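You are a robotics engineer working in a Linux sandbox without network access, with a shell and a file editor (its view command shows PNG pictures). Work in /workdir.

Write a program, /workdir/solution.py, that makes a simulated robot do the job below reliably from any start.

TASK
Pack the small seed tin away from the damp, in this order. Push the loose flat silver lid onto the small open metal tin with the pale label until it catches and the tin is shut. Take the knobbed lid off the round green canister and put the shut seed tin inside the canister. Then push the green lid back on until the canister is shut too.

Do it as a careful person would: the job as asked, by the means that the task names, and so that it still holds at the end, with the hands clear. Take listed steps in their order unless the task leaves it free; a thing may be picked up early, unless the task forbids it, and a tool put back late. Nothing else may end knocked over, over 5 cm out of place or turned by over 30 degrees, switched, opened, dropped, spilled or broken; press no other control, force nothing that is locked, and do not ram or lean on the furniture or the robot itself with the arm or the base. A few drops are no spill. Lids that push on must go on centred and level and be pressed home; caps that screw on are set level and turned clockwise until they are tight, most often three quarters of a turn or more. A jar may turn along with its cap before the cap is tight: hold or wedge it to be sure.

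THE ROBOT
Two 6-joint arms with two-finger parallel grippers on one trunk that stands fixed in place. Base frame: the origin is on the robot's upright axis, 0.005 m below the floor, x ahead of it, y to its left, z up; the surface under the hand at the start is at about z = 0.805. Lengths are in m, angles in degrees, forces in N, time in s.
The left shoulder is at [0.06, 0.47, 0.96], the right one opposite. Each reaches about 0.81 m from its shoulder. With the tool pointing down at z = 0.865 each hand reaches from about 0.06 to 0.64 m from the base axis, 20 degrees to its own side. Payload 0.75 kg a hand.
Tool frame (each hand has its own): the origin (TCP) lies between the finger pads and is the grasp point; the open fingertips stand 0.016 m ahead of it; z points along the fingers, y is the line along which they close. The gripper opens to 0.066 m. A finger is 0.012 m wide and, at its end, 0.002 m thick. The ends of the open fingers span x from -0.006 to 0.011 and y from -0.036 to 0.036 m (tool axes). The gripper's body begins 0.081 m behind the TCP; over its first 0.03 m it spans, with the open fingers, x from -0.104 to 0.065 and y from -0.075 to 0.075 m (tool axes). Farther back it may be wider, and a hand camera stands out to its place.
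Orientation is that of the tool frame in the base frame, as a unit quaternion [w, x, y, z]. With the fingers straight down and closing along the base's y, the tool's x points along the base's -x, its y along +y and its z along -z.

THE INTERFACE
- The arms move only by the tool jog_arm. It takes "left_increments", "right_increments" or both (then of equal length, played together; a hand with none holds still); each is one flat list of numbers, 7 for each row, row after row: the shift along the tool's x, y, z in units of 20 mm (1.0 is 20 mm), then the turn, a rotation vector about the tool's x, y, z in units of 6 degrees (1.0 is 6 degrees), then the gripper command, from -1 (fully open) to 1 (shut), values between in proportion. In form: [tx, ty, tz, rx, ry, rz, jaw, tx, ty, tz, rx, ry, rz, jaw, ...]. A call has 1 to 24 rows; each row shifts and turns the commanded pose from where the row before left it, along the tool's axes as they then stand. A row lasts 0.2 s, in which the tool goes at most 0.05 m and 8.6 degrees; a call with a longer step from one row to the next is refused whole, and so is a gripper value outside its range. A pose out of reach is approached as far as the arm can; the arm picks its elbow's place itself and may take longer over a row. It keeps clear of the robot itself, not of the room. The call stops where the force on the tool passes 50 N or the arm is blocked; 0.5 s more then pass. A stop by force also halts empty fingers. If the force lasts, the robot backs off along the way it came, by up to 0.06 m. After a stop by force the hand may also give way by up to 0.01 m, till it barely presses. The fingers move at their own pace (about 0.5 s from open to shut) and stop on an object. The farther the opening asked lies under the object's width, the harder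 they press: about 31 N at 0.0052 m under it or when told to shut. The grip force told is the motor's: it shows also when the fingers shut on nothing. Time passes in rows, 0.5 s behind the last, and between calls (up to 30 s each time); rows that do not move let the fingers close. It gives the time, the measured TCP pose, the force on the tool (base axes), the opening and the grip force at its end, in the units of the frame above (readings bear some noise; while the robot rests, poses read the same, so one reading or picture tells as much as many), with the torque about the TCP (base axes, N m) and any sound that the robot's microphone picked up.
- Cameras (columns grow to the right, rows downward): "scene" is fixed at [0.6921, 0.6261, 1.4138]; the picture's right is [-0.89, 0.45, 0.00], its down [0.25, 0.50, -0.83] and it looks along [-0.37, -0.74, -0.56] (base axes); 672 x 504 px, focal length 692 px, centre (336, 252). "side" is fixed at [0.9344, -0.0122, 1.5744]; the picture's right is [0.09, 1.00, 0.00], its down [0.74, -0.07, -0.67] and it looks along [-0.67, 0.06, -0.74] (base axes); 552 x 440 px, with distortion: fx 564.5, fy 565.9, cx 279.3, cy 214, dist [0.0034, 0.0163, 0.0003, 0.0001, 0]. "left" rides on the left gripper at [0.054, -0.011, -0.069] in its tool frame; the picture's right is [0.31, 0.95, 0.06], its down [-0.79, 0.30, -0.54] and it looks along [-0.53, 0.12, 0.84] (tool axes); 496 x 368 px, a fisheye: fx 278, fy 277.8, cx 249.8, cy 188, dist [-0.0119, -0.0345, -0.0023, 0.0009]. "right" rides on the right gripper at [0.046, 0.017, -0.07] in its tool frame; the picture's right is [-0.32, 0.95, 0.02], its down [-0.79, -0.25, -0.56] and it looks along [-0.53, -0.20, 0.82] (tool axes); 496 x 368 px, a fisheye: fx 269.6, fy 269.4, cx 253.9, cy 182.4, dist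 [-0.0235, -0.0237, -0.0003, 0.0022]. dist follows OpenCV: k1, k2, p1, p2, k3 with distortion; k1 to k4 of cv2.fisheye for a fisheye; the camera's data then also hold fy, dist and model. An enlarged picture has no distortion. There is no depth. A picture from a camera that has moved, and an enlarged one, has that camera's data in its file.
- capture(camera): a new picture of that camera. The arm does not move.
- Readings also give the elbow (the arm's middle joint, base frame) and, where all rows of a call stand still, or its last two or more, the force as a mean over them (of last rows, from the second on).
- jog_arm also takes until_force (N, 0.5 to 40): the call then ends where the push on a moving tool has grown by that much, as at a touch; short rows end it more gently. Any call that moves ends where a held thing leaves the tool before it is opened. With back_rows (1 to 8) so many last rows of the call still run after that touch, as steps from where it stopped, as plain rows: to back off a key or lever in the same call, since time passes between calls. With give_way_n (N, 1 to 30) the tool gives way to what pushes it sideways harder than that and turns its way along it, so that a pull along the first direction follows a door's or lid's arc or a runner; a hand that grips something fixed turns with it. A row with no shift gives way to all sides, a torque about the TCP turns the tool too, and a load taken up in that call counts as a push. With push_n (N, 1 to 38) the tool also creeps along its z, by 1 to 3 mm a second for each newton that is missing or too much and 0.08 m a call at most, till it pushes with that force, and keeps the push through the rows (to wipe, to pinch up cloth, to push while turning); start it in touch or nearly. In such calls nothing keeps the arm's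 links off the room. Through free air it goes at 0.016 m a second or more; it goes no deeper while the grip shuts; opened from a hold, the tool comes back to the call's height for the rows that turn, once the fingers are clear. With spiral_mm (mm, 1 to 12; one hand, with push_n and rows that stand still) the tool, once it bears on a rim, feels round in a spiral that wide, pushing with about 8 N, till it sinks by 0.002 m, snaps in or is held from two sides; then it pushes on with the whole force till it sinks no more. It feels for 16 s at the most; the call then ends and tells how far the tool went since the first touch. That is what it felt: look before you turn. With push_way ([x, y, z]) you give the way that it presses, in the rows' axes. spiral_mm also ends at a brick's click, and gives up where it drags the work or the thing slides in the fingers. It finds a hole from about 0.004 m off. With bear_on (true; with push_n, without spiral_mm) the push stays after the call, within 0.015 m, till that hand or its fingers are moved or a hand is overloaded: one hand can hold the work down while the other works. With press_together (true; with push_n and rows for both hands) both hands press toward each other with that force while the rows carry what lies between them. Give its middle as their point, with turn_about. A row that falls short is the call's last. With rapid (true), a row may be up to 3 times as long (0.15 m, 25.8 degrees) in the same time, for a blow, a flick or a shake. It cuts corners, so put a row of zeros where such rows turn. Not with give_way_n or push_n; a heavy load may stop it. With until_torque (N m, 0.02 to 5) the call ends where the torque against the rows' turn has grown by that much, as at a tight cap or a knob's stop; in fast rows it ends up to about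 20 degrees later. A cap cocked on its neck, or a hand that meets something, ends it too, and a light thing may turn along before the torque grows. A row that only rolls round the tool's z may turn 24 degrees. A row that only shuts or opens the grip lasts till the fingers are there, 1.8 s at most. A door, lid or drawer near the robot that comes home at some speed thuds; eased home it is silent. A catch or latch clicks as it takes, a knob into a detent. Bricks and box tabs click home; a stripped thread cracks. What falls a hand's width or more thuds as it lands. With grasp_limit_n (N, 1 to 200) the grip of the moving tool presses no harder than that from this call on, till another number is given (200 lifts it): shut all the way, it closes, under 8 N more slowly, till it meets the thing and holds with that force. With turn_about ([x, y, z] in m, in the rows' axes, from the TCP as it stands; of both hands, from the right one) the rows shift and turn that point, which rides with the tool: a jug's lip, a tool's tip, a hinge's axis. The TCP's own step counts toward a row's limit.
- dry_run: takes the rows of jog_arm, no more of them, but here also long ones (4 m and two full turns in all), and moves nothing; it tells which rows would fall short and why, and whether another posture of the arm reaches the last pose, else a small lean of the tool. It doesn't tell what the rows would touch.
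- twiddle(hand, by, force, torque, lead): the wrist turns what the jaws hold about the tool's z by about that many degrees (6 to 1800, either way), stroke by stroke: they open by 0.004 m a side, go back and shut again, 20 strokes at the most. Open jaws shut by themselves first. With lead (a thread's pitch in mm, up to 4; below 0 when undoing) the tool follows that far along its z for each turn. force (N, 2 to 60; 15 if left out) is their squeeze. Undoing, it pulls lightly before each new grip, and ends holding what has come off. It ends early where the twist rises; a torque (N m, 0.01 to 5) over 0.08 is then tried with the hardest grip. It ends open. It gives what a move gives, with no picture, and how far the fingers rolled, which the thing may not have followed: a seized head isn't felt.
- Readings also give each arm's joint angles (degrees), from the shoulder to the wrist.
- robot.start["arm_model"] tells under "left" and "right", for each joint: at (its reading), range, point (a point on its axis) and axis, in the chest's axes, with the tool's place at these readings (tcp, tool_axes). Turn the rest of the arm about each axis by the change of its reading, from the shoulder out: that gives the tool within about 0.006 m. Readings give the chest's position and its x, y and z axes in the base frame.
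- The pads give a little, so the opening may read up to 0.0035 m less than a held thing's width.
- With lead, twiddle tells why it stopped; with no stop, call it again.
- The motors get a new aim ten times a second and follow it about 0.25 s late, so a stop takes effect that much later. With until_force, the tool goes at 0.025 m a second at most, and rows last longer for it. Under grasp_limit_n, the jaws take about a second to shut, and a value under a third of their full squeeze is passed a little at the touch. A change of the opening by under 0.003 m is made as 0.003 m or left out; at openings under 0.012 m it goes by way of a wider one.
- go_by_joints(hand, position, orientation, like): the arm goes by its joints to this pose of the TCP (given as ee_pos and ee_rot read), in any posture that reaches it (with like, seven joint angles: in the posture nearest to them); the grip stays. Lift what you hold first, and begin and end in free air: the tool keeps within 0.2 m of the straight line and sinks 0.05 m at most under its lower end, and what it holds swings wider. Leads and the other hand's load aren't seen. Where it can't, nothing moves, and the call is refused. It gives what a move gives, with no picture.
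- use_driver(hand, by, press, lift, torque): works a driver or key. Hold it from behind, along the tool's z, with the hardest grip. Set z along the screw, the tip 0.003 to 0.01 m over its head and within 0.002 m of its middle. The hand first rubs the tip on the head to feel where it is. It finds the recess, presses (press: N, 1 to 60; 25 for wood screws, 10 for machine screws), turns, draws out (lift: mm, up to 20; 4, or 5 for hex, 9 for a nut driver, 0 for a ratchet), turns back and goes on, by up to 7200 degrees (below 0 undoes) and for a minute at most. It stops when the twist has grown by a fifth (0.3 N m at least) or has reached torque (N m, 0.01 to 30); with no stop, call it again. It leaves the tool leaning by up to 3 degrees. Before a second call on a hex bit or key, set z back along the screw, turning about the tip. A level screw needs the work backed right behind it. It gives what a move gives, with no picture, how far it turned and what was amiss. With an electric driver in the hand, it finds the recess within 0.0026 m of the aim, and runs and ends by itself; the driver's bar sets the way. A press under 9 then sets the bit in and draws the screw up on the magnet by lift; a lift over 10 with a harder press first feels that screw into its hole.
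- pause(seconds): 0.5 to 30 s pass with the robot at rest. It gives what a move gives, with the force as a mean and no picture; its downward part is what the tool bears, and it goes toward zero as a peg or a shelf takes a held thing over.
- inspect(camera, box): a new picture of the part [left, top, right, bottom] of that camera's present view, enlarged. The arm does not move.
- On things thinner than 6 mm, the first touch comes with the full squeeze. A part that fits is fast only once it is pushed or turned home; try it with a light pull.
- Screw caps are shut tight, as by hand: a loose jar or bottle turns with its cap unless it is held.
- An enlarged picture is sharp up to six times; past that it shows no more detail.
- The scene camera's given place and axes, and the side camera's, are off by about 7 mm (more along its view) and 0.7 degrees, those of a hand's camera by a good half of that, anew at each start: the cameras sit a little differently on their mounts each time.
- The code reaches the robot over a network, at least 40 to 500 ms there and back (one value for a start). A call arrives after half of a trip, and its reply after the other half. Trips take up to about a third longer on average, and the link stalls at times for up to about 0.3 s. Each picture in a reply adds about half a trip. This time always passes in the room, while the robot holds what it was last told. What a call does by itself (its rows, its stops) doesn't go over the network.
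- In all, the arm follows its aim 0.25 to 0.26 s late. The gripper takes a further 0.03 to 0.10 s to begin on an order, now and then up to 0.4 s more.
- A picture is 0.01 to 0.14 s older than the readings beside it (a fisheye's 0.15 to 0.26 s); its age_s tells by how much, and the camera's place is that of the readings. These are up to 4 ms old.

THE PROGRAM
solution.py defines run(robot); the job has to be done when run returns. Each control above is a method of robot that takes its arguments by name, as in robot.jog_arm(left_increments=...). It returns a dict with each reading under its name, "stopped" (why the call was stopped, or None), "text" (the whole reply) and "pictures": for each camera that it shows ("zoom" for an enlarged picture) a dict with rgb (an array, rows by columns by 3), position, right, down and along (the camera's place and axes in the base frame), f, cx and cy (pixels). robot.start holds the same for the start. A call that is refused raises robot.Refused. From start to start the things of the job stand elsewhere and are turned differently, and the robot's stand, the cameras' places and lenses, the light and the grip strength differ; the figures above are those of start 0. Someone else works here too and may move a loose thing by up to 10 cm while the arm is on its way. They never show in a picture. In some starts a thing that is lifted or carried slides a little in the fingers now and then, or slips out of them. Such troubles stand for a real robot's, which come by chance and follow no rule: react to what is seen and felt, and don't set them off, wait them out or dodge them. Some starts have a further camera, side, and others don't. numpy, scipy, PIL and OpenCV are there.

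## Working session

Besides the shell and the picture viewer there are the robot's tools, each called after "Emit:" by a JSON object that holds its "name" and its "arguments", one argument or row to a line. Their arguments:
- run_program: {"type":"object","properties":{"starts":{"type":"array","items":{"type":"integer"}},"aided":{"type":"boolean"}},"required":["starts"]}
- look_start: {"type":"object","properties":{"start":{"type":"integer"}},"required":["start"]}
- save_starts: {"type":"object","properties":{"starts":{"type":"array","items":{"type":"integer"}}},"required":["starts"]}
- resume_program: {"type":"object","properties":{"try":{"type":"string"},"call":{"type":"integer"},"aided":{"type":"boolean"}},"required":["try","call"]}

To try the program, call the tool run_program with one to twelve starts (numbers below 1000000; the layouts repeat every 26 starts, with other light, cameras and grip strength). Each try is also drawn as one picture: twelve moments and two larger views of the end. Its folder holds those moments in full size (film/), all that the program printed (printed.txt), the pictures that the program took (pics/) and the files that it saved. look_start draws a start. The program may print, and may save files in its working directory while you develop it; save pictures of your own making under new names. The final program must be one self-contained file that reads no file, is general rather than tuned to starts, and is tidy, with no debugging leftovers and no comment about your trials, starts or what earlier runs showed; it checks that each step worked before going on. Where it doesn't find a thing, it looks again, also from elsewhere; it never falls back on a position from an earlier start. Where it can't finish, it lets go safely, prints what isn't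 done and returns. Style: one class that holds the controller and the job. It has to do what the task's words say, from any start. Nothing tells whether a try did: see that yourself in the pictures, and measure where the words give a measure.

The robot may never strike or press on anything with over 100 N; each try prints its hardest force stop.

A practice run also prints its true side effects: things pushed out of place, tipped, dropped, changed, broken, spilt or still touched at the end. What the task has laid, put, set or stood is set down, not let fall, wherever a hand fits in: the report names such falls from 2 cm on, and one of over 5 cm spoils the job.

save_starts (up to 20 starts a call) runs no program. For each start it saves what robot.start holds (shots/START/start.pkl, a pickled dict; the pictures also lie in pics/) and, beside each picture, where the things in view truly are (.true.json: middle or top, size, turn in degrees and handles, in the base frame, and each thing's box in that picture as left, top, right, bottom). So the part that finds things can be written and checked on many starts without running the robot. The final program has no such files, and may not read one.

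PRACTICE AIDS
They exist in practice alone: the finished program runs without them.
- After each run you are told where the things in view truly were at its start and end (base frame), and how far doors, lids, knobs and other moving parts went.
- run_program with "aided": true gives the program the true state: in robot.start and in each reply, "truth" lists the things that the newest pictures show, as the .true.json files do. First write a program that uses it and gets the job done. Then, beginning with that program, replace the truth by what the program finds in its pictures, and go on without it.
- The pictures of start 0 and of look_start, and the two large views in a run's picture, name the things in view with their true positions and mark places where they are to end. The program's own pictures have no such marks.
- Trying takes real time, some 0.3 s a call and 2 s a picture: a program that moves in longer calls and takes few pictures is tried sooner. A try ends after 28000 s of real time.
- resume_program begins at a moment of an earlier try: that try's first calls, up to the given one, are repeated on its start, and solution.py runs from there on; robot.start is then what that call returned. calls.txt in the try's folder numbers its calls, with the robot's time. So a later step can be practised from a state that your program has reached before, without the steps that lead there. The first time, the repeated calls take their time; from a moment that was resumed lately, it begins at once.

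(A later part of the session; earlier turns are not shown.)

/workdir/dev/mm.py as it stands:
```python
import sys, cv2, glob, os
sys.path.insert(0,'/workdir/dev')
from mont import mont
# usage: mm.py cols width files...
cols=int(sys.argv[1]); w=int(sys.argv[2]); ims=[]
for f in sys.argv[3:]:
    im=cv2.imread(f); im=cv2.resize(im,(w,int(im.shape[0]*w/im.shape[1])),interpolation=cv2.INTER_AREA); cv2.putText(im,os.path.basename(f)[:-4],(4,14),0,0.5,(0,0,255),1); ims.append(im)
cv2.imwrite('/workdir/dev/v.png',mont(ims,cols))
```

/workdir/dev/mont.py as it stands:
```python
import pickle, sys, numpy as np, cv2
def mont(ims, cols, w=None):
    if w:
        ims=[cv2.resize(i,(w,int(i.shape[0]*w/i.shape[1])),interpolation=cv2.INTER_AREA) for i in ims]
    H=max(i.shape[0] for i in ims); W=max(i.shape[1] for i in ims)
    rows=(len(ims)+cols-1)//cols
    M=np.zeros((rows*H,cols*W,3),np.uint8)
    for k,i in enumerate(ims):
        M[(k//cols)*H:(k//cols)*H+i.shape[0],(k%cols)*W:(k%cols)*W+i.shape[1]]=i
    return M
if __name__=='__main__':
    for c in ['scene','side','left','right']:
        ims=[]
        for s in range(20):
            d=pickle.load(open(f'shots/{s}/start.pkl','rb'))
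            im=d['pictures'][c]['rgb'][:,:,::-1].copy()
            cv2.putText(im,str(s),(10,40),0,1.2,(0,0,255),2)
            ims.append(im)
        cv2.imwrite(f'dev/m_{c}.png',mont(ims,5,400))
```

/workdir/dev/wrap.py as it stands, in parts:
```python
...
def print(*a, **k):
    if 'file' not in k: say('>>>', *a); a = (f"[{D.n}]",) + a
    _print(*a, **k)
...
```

Emit:
{"name": "run_program", "arguments": {
  "starts": [81,82,83,84,85,86,87,88,89,90,91,92]
}}

```text
start 81: the program ran to its end; ended at 360 s after 196 calls; force stops 0; side effects: none; picture: runs/027_start81/film.png
truly, at the start (base frame, m): marigold seed tin middle [0.473, 0.017, 0.825], turned 40.0 degrees; storage tin middle [0.42, 0.135, 0.841], turned -61.0 degrees; lid middle [0.42, 0.135, 0.894], turned -61.0 degrees; tin lid middle [0.417, -0.116, 0.802], turned -107.0 degrees
truly, at the end (base frame, m): marigold seed tin middle [0.434, 0.122, 0.829], turned 47.0 degrees; storage tin middle [0.422, 0.123, 0.841], turned -62.0 degrees; lid middle [0.423, 0.123, 0.893], turned -59.0 degrees; tin lid middle [0.434, 0.122, 0.855], turned -80.0 degrees
The shut seed tin is in the shut canister.

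start 82: the program ran to its end; ended at 372 s after 228 calls; force stops 0; side effects: none; picture: runs/027_start82/film.png
truly, at the start (base frame, m): marigold seed tin middle [0.387, -0.128, 0.825], turned 121.0 degrees; storage tin middle [0.498, 0.066, 0.841], turned -113.0 degrees; lid middle [0.498, 0.066, 0.894], turned -113.0 degrees; tin lid middle [0.462, -0.192, 0.803], turned -121.0 degrees
truly, at the end (base frame, m): marigold seed tin middle [0.516, 0.056, 0.829], turned 140.0 degrees; storage tin middle [0.506, 0.061, 0.841], turned -115.0 degrees; lid middle [0.506, 0.061, 0.893], turned -113.0 degrees; tin lid middle [0.516, 0.056, 0.855], turned -88.0 degrees; grow bag rim middle [0.49, 0.59, 0.989]
The shut seed tin is in the shut canister.

start 83: the program ran to its end; ended at 426 s after 232 calls; force stops 0; side effects: none; picture: runs/027_start83/film.png
truly, at the start (base frame, m): marigold seed tin middle [0.647, -0.114, 0.833], turned 110.0 degrees; storage tin middle [0.48, 0.124, 0.849], turned -148.0 degrees; lid middle [0.48, 0.124, 0.902], turned -148.0 degrees; ball of twine middle [0.605, -0.682, 0.839], turned -83.0 degrees; small spray bottle trigger middle [0.623, -0.924, 0.984], turned to -0.0 degrees (shut 0.0, open 20.0); small spray bottle middle [0.614, -0.895, 0.916], turned 107.0 degrees
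truly, at the end (base frame, m): marigold seed tin middle [0.489, 0.118, 0.837], turned 136.0 degrees; storage tin middle [0.486, 0.122, 0.849], turned -149.0 degrees; lid middle [0.486, 0.122, 0.901], turned -134.0 degrees; tin lid middle [0.489, 0.118, 0.863], turned -126.0 degrees
truly, parts that move: small spray bottle trigger turns from 0 (shut) to 20 (open) degrees: -0 at the start, -0 to -0 on the way, -0 at the end
The shut seed tin is in the shut canister.

start 84: the program ran to its end; ended at 379 s after 204 calls; force stops 0; side effects: none; picture: runs/027_start84/film.png
truly, at the start (base frame, m): marigold seed tin middle [0.401, -0.06, 0.824], turned 113.0 degrees; storage tin middle [0.538, 0.222, 0.84], turned 41.0 degrees; lid middle [0.538, 0.222, 0.893], turned 41.0 degrees; tin lid middle [0.425, -0.14, 0.801], turned -44.0 degrees; grow bag rim middle [0.398, 0.651, 0.988]
truly, at the end (base frame, m): marigold seed tin middle [0.556, 0.217, 0.828], turned 144.0 degrees; storage tin middle [0.545, 0.221, 0.84], turned 42.0 degrees; lid middle [0.545, 0.221, 0.893], turned 41.0 degrees; tin lid middle [0.556, 0.217, 0.854], turned -49.0 degrees; grow bag rim middle [0.398, 0.651, 0.988]
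The shut seed tin is in the shut canister.

start 85: the program ran to its end; ended at 611 s after 300 calls; force stops 0; side effects: powder tin/cap on the floor; powder tin/cap was dropped, not set down; picture: runs/027_start85/film.png
truly, at the start (base frame, m): marigold seed tin middle [0.539, 0.038, 0.833], turned -88.0 degrees; storage tin middle [0.517, 0.27, 0.849], turned 114.0 degrees; lid middle [0.517, 0.27, 0.902], turned 114.0 degrees; plant label middle [0.631, -0.562, 0.805], turned -112.0 degrees; ball of twine middle [0.709, -0.695, 0.839], turned -85.0 degrees; small spray bottle middle [0.703, -0.851, 0.917], turned 115.0 degrees; small spray bottle trigger middle [0.716, -0.879, 0.985], turned to -0.0 degrees (shut 0.0, open 20.0); grow bag rim middle [0.425, 0.651, 0.997]
truly, at the end (base frame, m): marigold seed tin middle [0.515, 0.265, 0.837], turned -75.0 degrees; storage tin middle [0.52, 0.272, 0.849], turned 115.0 degrees; tin lid middle [0.515, 0.265, 0.863], turned -56.0 degrees; grow bag rim middle [0.425, 0.651, 0.997]
truly, parts that move: small spray bottle trigger turns from 0 (shut) to 20 (open) degrees: -0 at the start, -0 to -0 on the way, -0 at the end
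Setback: the canister does not show where it was.
Setback: the green lid shows in no camera.
Setback: the green lid shows in no camera.
Setback: the green lid shows in no camera.
Setback: the green lid shows in no camera.
Setback: the green lid shows in no camera.
Setback: the green lid shows in no camera.
Setback: the green lid shows in no camera.
Setback: the green lid shows in no camera.
Setback: the green lid shows in no camera.
Setback: the green lid shows in no camera.
Setback: the green lid shows in no camera.
Not done: put the green lid back on; press the green lid home.

start 86: the program ran to its end; ended at 435 s after 230 calls; force stops 0; side effects: none; picture: runs/027_start86/film.png
truly, at the start (base frame, m): marigold seed tin middle [0.605, -0.1, 0.831], turned 64.0 degrees; storage tin middle [0.478, 0.145, 0.847], turned 136.0 degrees; lid middle [0.478, 0.145, 0.9], turned 136.0 degrees; small spray bottle middle [0.511, -0.895, 0.914], turned 104.0 degrees; ball of twine middle [0.576, -0.782, 0.837], turned -66.0 degrees; plant label middle [0.513, -0.569, 0.803], turned -23.0 degrees; tin lid middle [0.451, -0.154, 0.808], turned -40.0 degrees
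truly, at the end (base frame, m): marigold seed tin middle [0.49, 0.129, 0.835], turned 87.0 degrees; storage tin middle [0.479, 0.132, 0.847], turned 137.0 degrees; lid middle [0.479, 0.133, 0.899], turned 134.0 degrees; tin lid middle [0.49, 0.129, 0.861], turned -17.0 degrees; bark crumb middle [0.607, 0.243, 0.803], turned 82.0 degrees
The shut seed tin is in the shut canister.

start 87: the program ran to its end; ended at 384 s after 183 calls; force stops 0; side effects: none; picture: runs/027_start87/film.png
truly, at the start (base frame, m): marigold seed tin middle [0.435, -0.035, 0.835], turned 8.0 degrees; storage tin middle [0.561, 0.031, 0.851], turned 103.0 degrees; tin lid middle [0.474, -0.163, 0.812], turned -105.0 degrees; lid middle [0.561, 0.031, 0.904], turned 103.0 degrees
truly, at the end (base frame, m): marigold seed tin middle [0.578, 0.02, 0.839], turned -3.0 degrees; storage tin middle [0.57, 0.028, 0.851], turned 103.0 degrees; grow bag rim middle [0.4, 0.625, 0.998]; lid middle [0.57, 0.027, 0.903], turned 103.0 degrees
The shut seed tin is in the shut canister.

start 88: the program ran to its end; ended at 473 s after 238 calls; force stops 0; side effects: none; picture: runs/027_start88/film.png
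truly, at the start (base frame, m): marigold seed tin middle [0.589, -0.107, 0.83], turned 117.0 degrees; storage tin middle [0.526, 0.085, 0.846], turned -37.0 degrees; lid middle [0.526, 0.085, 0.899], turned -37.0 degrees; tin lid middle [0.475, -0.155, 0.807], turned -154.0 degrees
truly, at the end (base frame, m): marigold seed tin middle [0.538, 0.07, 0.834], turned 96.0 degrees; storage tin middle [0.528, 0.079, 0.846], turned -35.0 degrees; lid middle [0.528, 0.079, 0.899], turned -34.0 degrees; tin lid middle [0.538, 0.07, 0.86], turned -178.0 degrees
The shut seed tin is in the shut canister.

start 89: the program ran to its end; ended at 352 s after 178 calls; force stops 0; side effects: none; picture: runs/027_start89/film.png
truly, at the start (base frame, m): marigold seed tin middle [0.498, 0.009, 0.83], turned 179.0 degrees; storage tin middle [0.451, 0.192, 0.846], turned -13.0 degrees; lid middle [0.451, 0.192, 0.899], turned -13.0 degrees; tin lid middle [0.412, -0.17, 0.808], turned -138.0 degrees
truly, at the end (base frame, m): marigold seed tin middle [0.472, 0.183, 0.834], turned -170.0 degrees; storage tin middle [0.46, 0.191, 0.846], turned -13.0 degrees; lid middle [0.46, 0.191, 0.899], turned -12.0 degrees; tin lid middle [0.472, 0.183, 0.86], turned -123.0 degrees; grow bag rim middle [0.434, 0.637, 0.994]
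The shut seed tin is in the shut canister.

start 90: the program ran to its end; ended at 393 s after 239 calls; force stops 0; side effects: none; picture: runs/027_start90/film.png
truly, at the start (base frame, m): marigold seed tin middle [0.575, 0.033, 0.82], turned 133.0 degrees; storage tin middle [0.422, 0.205, 0.836], turned -131.0 degrees; lid middle [0.422, 0.205, 0.889], turned -131.0 degrees; plant label middle [0.517, -0.591, 0.792], turned -134.0 degrees; ball of twine middle [0.571, -0.75, 0.826], turned -95.0 degrees; small spray bottle trigger middle [0.546, -0.932, 0.972], turned to -0.0 degrees (shut 0.0, open 20.0); small spray bottle middle [0.538, -0.903, 0.904], turned 105.0 degrees
truly, at the end (base frame, m): marigold seed tin middle [0.421, 0.191, 0.824], turned 117.0 degrees; storage tin middle [0.421, 0.191, 0.836], turned -134.0 degrees; lid middle [0.422, 0.191, 0.889], turned -134.0 degrees; tin lid middle [0.421, 0.191, 0.85], turned -39.0 degrees
truly, parts that move: small spray bottle trigger turns from 0 (shut) to 20 (open) degrees: -0 at the start, -0 to -0 on the way, -0 at the end
The shut seed tin is in the shut canister.

start 91: the program ran to its end; ended at 392 s after 237 calls; force stops 0; side effects: none; picture: runs/027_start91/film.png
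truly, at the start (base frame, m): marigold seed tin middle [0.492, -0.057, 0.825], turned 130.0 degrees; storage tin middle [0.613, 0.22, 0.841], turned -32.0 degrees; lid middle [0.613, 0.22, 0.894], turned -32.0 degrees; tin lid middle [0.56, -0.162, 0.803], turned -119.0 degrees
truly, at the end (base frame, m): marigold seed tin middle [0.629, 0.208, 0.829], turned 145.0 degrees; storage tin middle [0.622, 0.211, 0.841], turned -31.0 degrees; lid middle [0.622, 0.211, 0.894], turned -31.0 degrees; tin lid middle [0.629, 0.208, 0.855], turned -79.0 degrees
The shut seed tin is in the shut canister.

start 92: the program ran to its end; ended at 445 s after 224 calls; force stops 0; side effects: none; picture: runs/027_start92/film.png
truly, at the start (base frame, m): marigold seed tin middle [0.479, -0.043, 0.832], turned -17.0 degrees; storage tin middle [0.427, 0.101, 0.848], turned -90.0 degrees; lid middle [0.427, 0.101, 0.901], turned -90.0 degrees; tin lid middle [0.492, -0.188, 0.809], turned -116.0 degrees
truly, at the end (base frame, m): marigold seed tin middle [0.441, 0.09, 0.836], turned -8.0 degrees; storage tin middle [0.435, 0.097, 0.848], turned -95.0 degrees; lid middle [0.435, 0.097, 0.901], turned -90.0 degrees; tin lid middle [0.441, 0.09, 0.862], turned -94.0 degrees; grow bag rim middle [0.43, 0.617, 0.995]
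The shut seed tin is in the shut canister.
```

View /workdir/runs/027_start85/film.png

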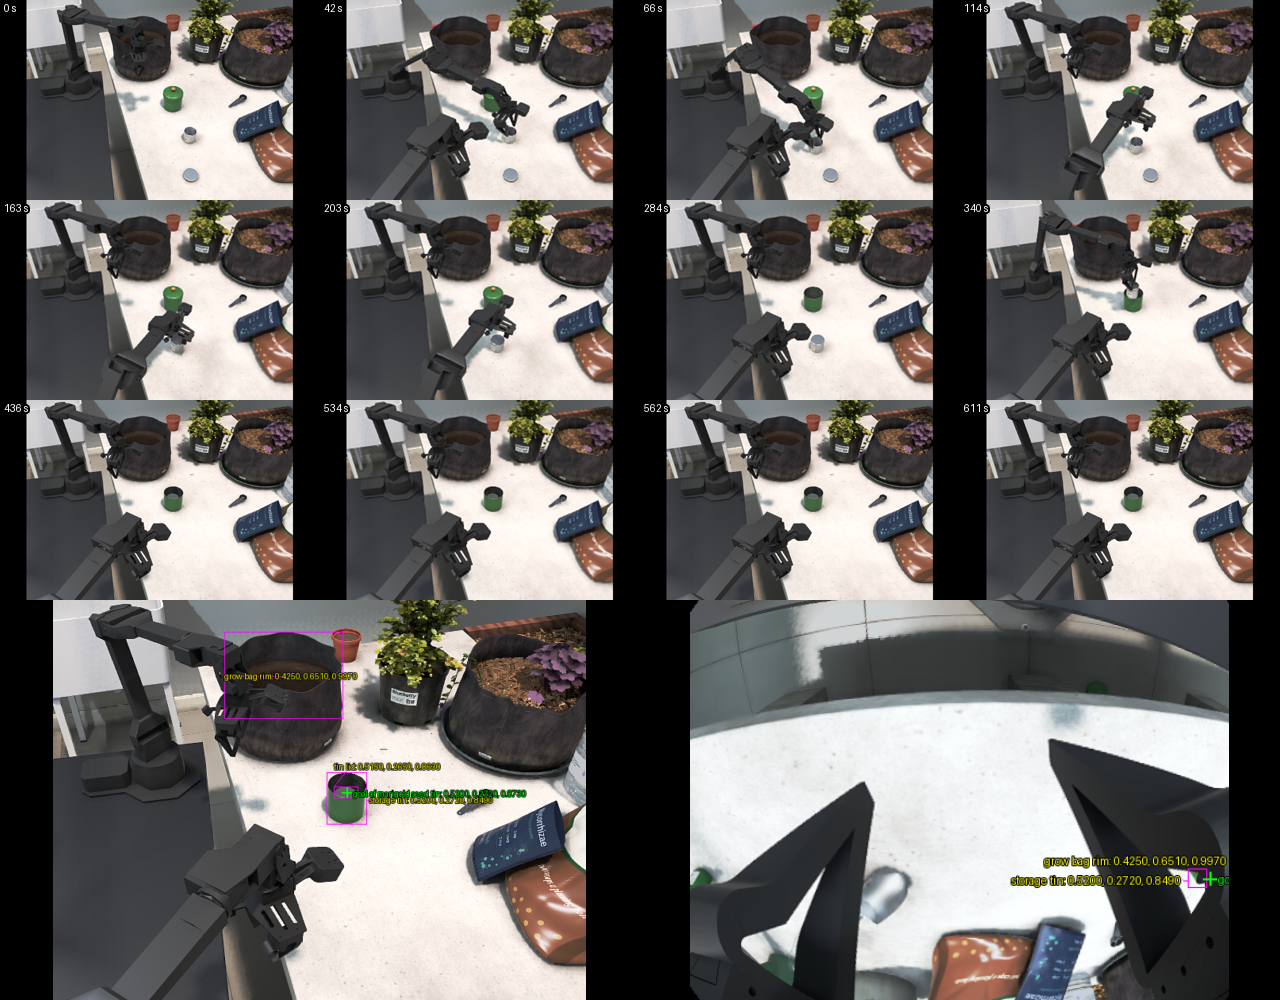

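```bash
cd /workdir/runs/027_start85/pics; ls *zoom.png | tr '\n' ' '; python3 /workdir/dev/mm.py 6 310 $(ls *zoom.png | tail -12); grep -n -v jog_arm ../calls.txt | sed -n 18,36p | cut -d: -f2 | tr '\n' ';'
```

```text
015_zoom.png 018_zoom.png 034_zoom.png 059_zoom.png 062_zoom.png 064_zoom.png 067_zoom.png 069_zoom.png 073_zoom.png 090_zoom.png 091_zoom.png 105_zoom.png 111_zoom.png 143_zoom.png 145_zoom.png 161_zoom.png 180_zoom.png 193_zoom.png 194_zoom.png 196_zoom.png 198_zoom.png 201_zoom.png 216_zoom.png 217_zoom.png 240_zoom.png 242_zoom.png 84 163.1 s inspect;89 172.6 s inspect;117 219.8 s inspect;119 224.8 s inspect;133 247.3 s inspect;150 274.4 s inspect;153 284.0 s go_by_joints;154 285.0 s go_by_joints;155 285.3 s capture;156 285.7 s capture;157 286.1 s capture;158 286.4 s capture;161 304.3 s inspect;162 305.9 s inspect;164 309.3 s inspect;166 314.8 s inspect;168 319.3 s inspect;182 341.4 s inspect;183 343.6 s inspect;
```

View /workdir/dev/v.png

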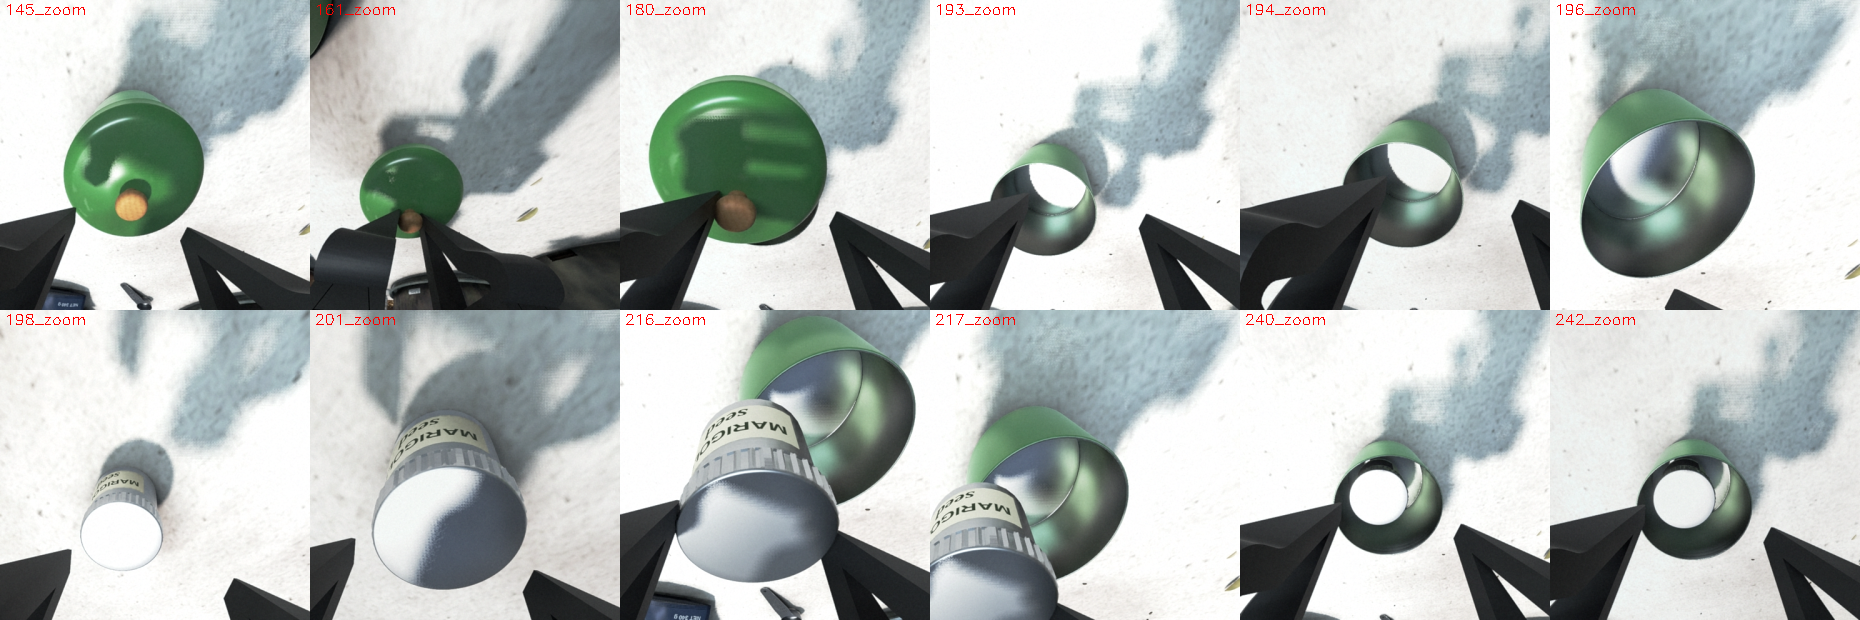

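```bash
cd /workdir; python3 - <<'E'
import cv2,numpy as np
a=cv2.imread('runs/027_start85/pics/180_zoom.png'); b=cv2.imread('runs/027_start85/pics/161_zoom.png'); print(a.shape)
h,w=a.shape[:2]; g=lambda x:(255*(cv2.resize(x,(500,500),interpolation=cv2.INTER_CUBIC)/255.)**0.55).astype(np.uint8)
cv2.imwrite('dev/v.png',np.hstack([g(b[int(.6*h):int(.84*h),int(.2*w):int(.44*w)]),g(a[int(.48*h):int(.88*h),int(.15*w):int(.55*w)])]))
E
sed -n '130,150p' runs/027_start85/calls.txt | tr '\n' ';'; echo; cat dev/rel.py; for r in runs/02[45]_*; do awk '/TAKE_LID_OFF/{f=1} f&&/ load/{printf "%s %s ", $8,$9} f&&/SET_DOWN/{g=1} g&&/ lower/{for(i=NF-6;i<=NF;i++){n=split($i,a,","); printf "%s ",a[n]}; print ""; exit}' $r/trace.txt; done
```

```text
(496, 496, 3)
130 239.4 s jog_arm;131 242.1 s jog_arm;132 247.1 s jog_arm;133 247.3 s inspect;134 250.7 s jog_arm;135 251.9 s jog_arm;136 253.0 s jog_arm;137 254.2 s jog_arm;138 255.3 s jog_arm;139 256.5 s jog_arm;140 257.7 s jog_arm;141 258.9 s jog_arm;142 260.0 s jog_arm;143 261.2 s jog_arm;144 262.4 s jog_arm;145 263.9 s jog_arm;146 266.3 s jog_arm;147 267.5 s jog_arm;148 269.0 s jog_arm;149 274.2 s jog_arm;150 274.4 s inspect;
import pickle,glob,sys,numpy as np
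for run in sorted(sum([glob.glob('/workdir/runs/'+a+'*') for a in sys.argv[1:]],[])):
    L=pickle.load(open(f'{run}/log.pkl','rb')); prev=None; out=[]
    for k,r in L:
        if k!='jog_arm': continue
        t=r['truth']; t={x['name']:np.array(x['centre']) for x in (t['things'] if isinstance(t,dict) else t)}
        for a in('left','right'):
            if prev and r[a+'_grip_width']>prev[0][a+'_grip_width']+.003 and prev[0][a+'_finger_force']>10 and prev[0][a+'_grip_width']>.01:
                n=min(t,key=lambda n:np.linalg.norm(t[n]-r[a+'_ee_pos']))
                out.append(f"{n[:7]} {np.round((t[n]-prev[1][n])*1000).astype(int).tolist()} f{prev[0][a+'_contact_force'][2]:.0f} {r['time_s']-prev[0]['time_s']:.1f}s".replace(', ',','))
        prev=(r,t)
    print(run[-11:],' | '.join(out))
[2.7,0.4,7.2] up 0.2|11 0.2|14 0.3|3 0.2|10 0.4|8 0.4|12 14 
[1.5,0.3,8.1] up 7.5|6 4.7|6 2.6|7 0.5|8 0.4|10 -0.1|9 11 
[3.0,0.7,7.1] up 9.5|5 1.6|4 -0.1|10 -0.2|14 -0.2|17 -0.2|8 8 
[4.9,0.3,7.2] up 4.8|9 4.8|11 4.6|5 4.5|11 4.5|13 4.4|15 11 
[2.7,0.5,8.9] up 7.1|6 3.6|4 1.7|4 -0.3|5 -0.4|9 -0.2|7 10 
[3.1,0.2,6.7] up 5.1|5 2.2|4 1.7|6 1.8|11 1.7|15 1.8|8 11 
[2.6,0.5,7.2] up 7.7|5 5.2|6 2.5|5 1.8|14 1.8|12 1.8|17 12 
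[2.5,0.6,6.9] up 9.8|5 6.9|5 2.8|3 2.1|10 1.9|15 1.8|20 10 
[3.6,0.5,7.6] up 1.5|6 0.2|7 0.1|8 -0.3|15 -0.3|16 -0.3|15 10 
[2.6,0.4,7.3] up 8.1|5 1.5|4 1.4|4 1.2|8 1.1|10 1.1|12 9 
[2.2,0.1,6.8] up 5.5|4 3.0|5 2.6|14 2.5|10 2.3|16 2.3|13 11 
[2.3,0.4,7.8] up 9.0|6 5.8|7 2.5|4 1.7|7 1.8|13 1.7|17 10 
[2.8,0.8,6.6] up 7.8|5 2.5|0 2.4|3 2.1|13 2.0|11 2.0|7 9 
[1.7,0.6,7.0] up 6.0|5 2.5|5 1.4|6 1.0|12 1.0|15 0.9|16 12 
[3.1,-0.4,8.3] up 10.8|-0 6.5|4 2.9|0 2.1|8 2.1|11 2.2|5 7 
[2.8,0.5,7.0] up 6.7|4 4.5|6 2.4|6 0.6|3 0.4|7 0.3|10 12 
[3.5,-0.1,8.5] up 8.8|4 5.3|6 3.1|5 1.7|7 1.1|8 0.6|10 10 
[3.4,-0.5,7.7] up 6.4|5 3.9|5 0.2|4 0.1|14 -0.0|16 -0.0|13 11 
[3.6,0.6,7.4] up 2.8|5 0.9|9 0.8|7 0.4|18 0.5|18 0.5|11 9 
[2.6,0.1,6.9] up 3.8|4 1.3|6 0.6|12 0.4|14 0.4|18 0.3|21 12 
[3.0,0.6,9.3] up 7.2|5 3.5|5 2.9|6 1.3|5 1.2|8 1.0|10 10 
[3.2,-0.1,7.7] up 0.3|3 -0.2|4 -0.6|12 -0.6|9 -0.6|16 -0.5|15 11 
[2.8,0.1,8.6] up 5.8|6 3.3|6 1.0|5 0.4|8 0.2|9 -0.3|12 12 
[2.8,-0.1,6.6] up 6.5|4 3.6|4 1.7|10 1.5|16 1.6|16 1.5|20 10 
```

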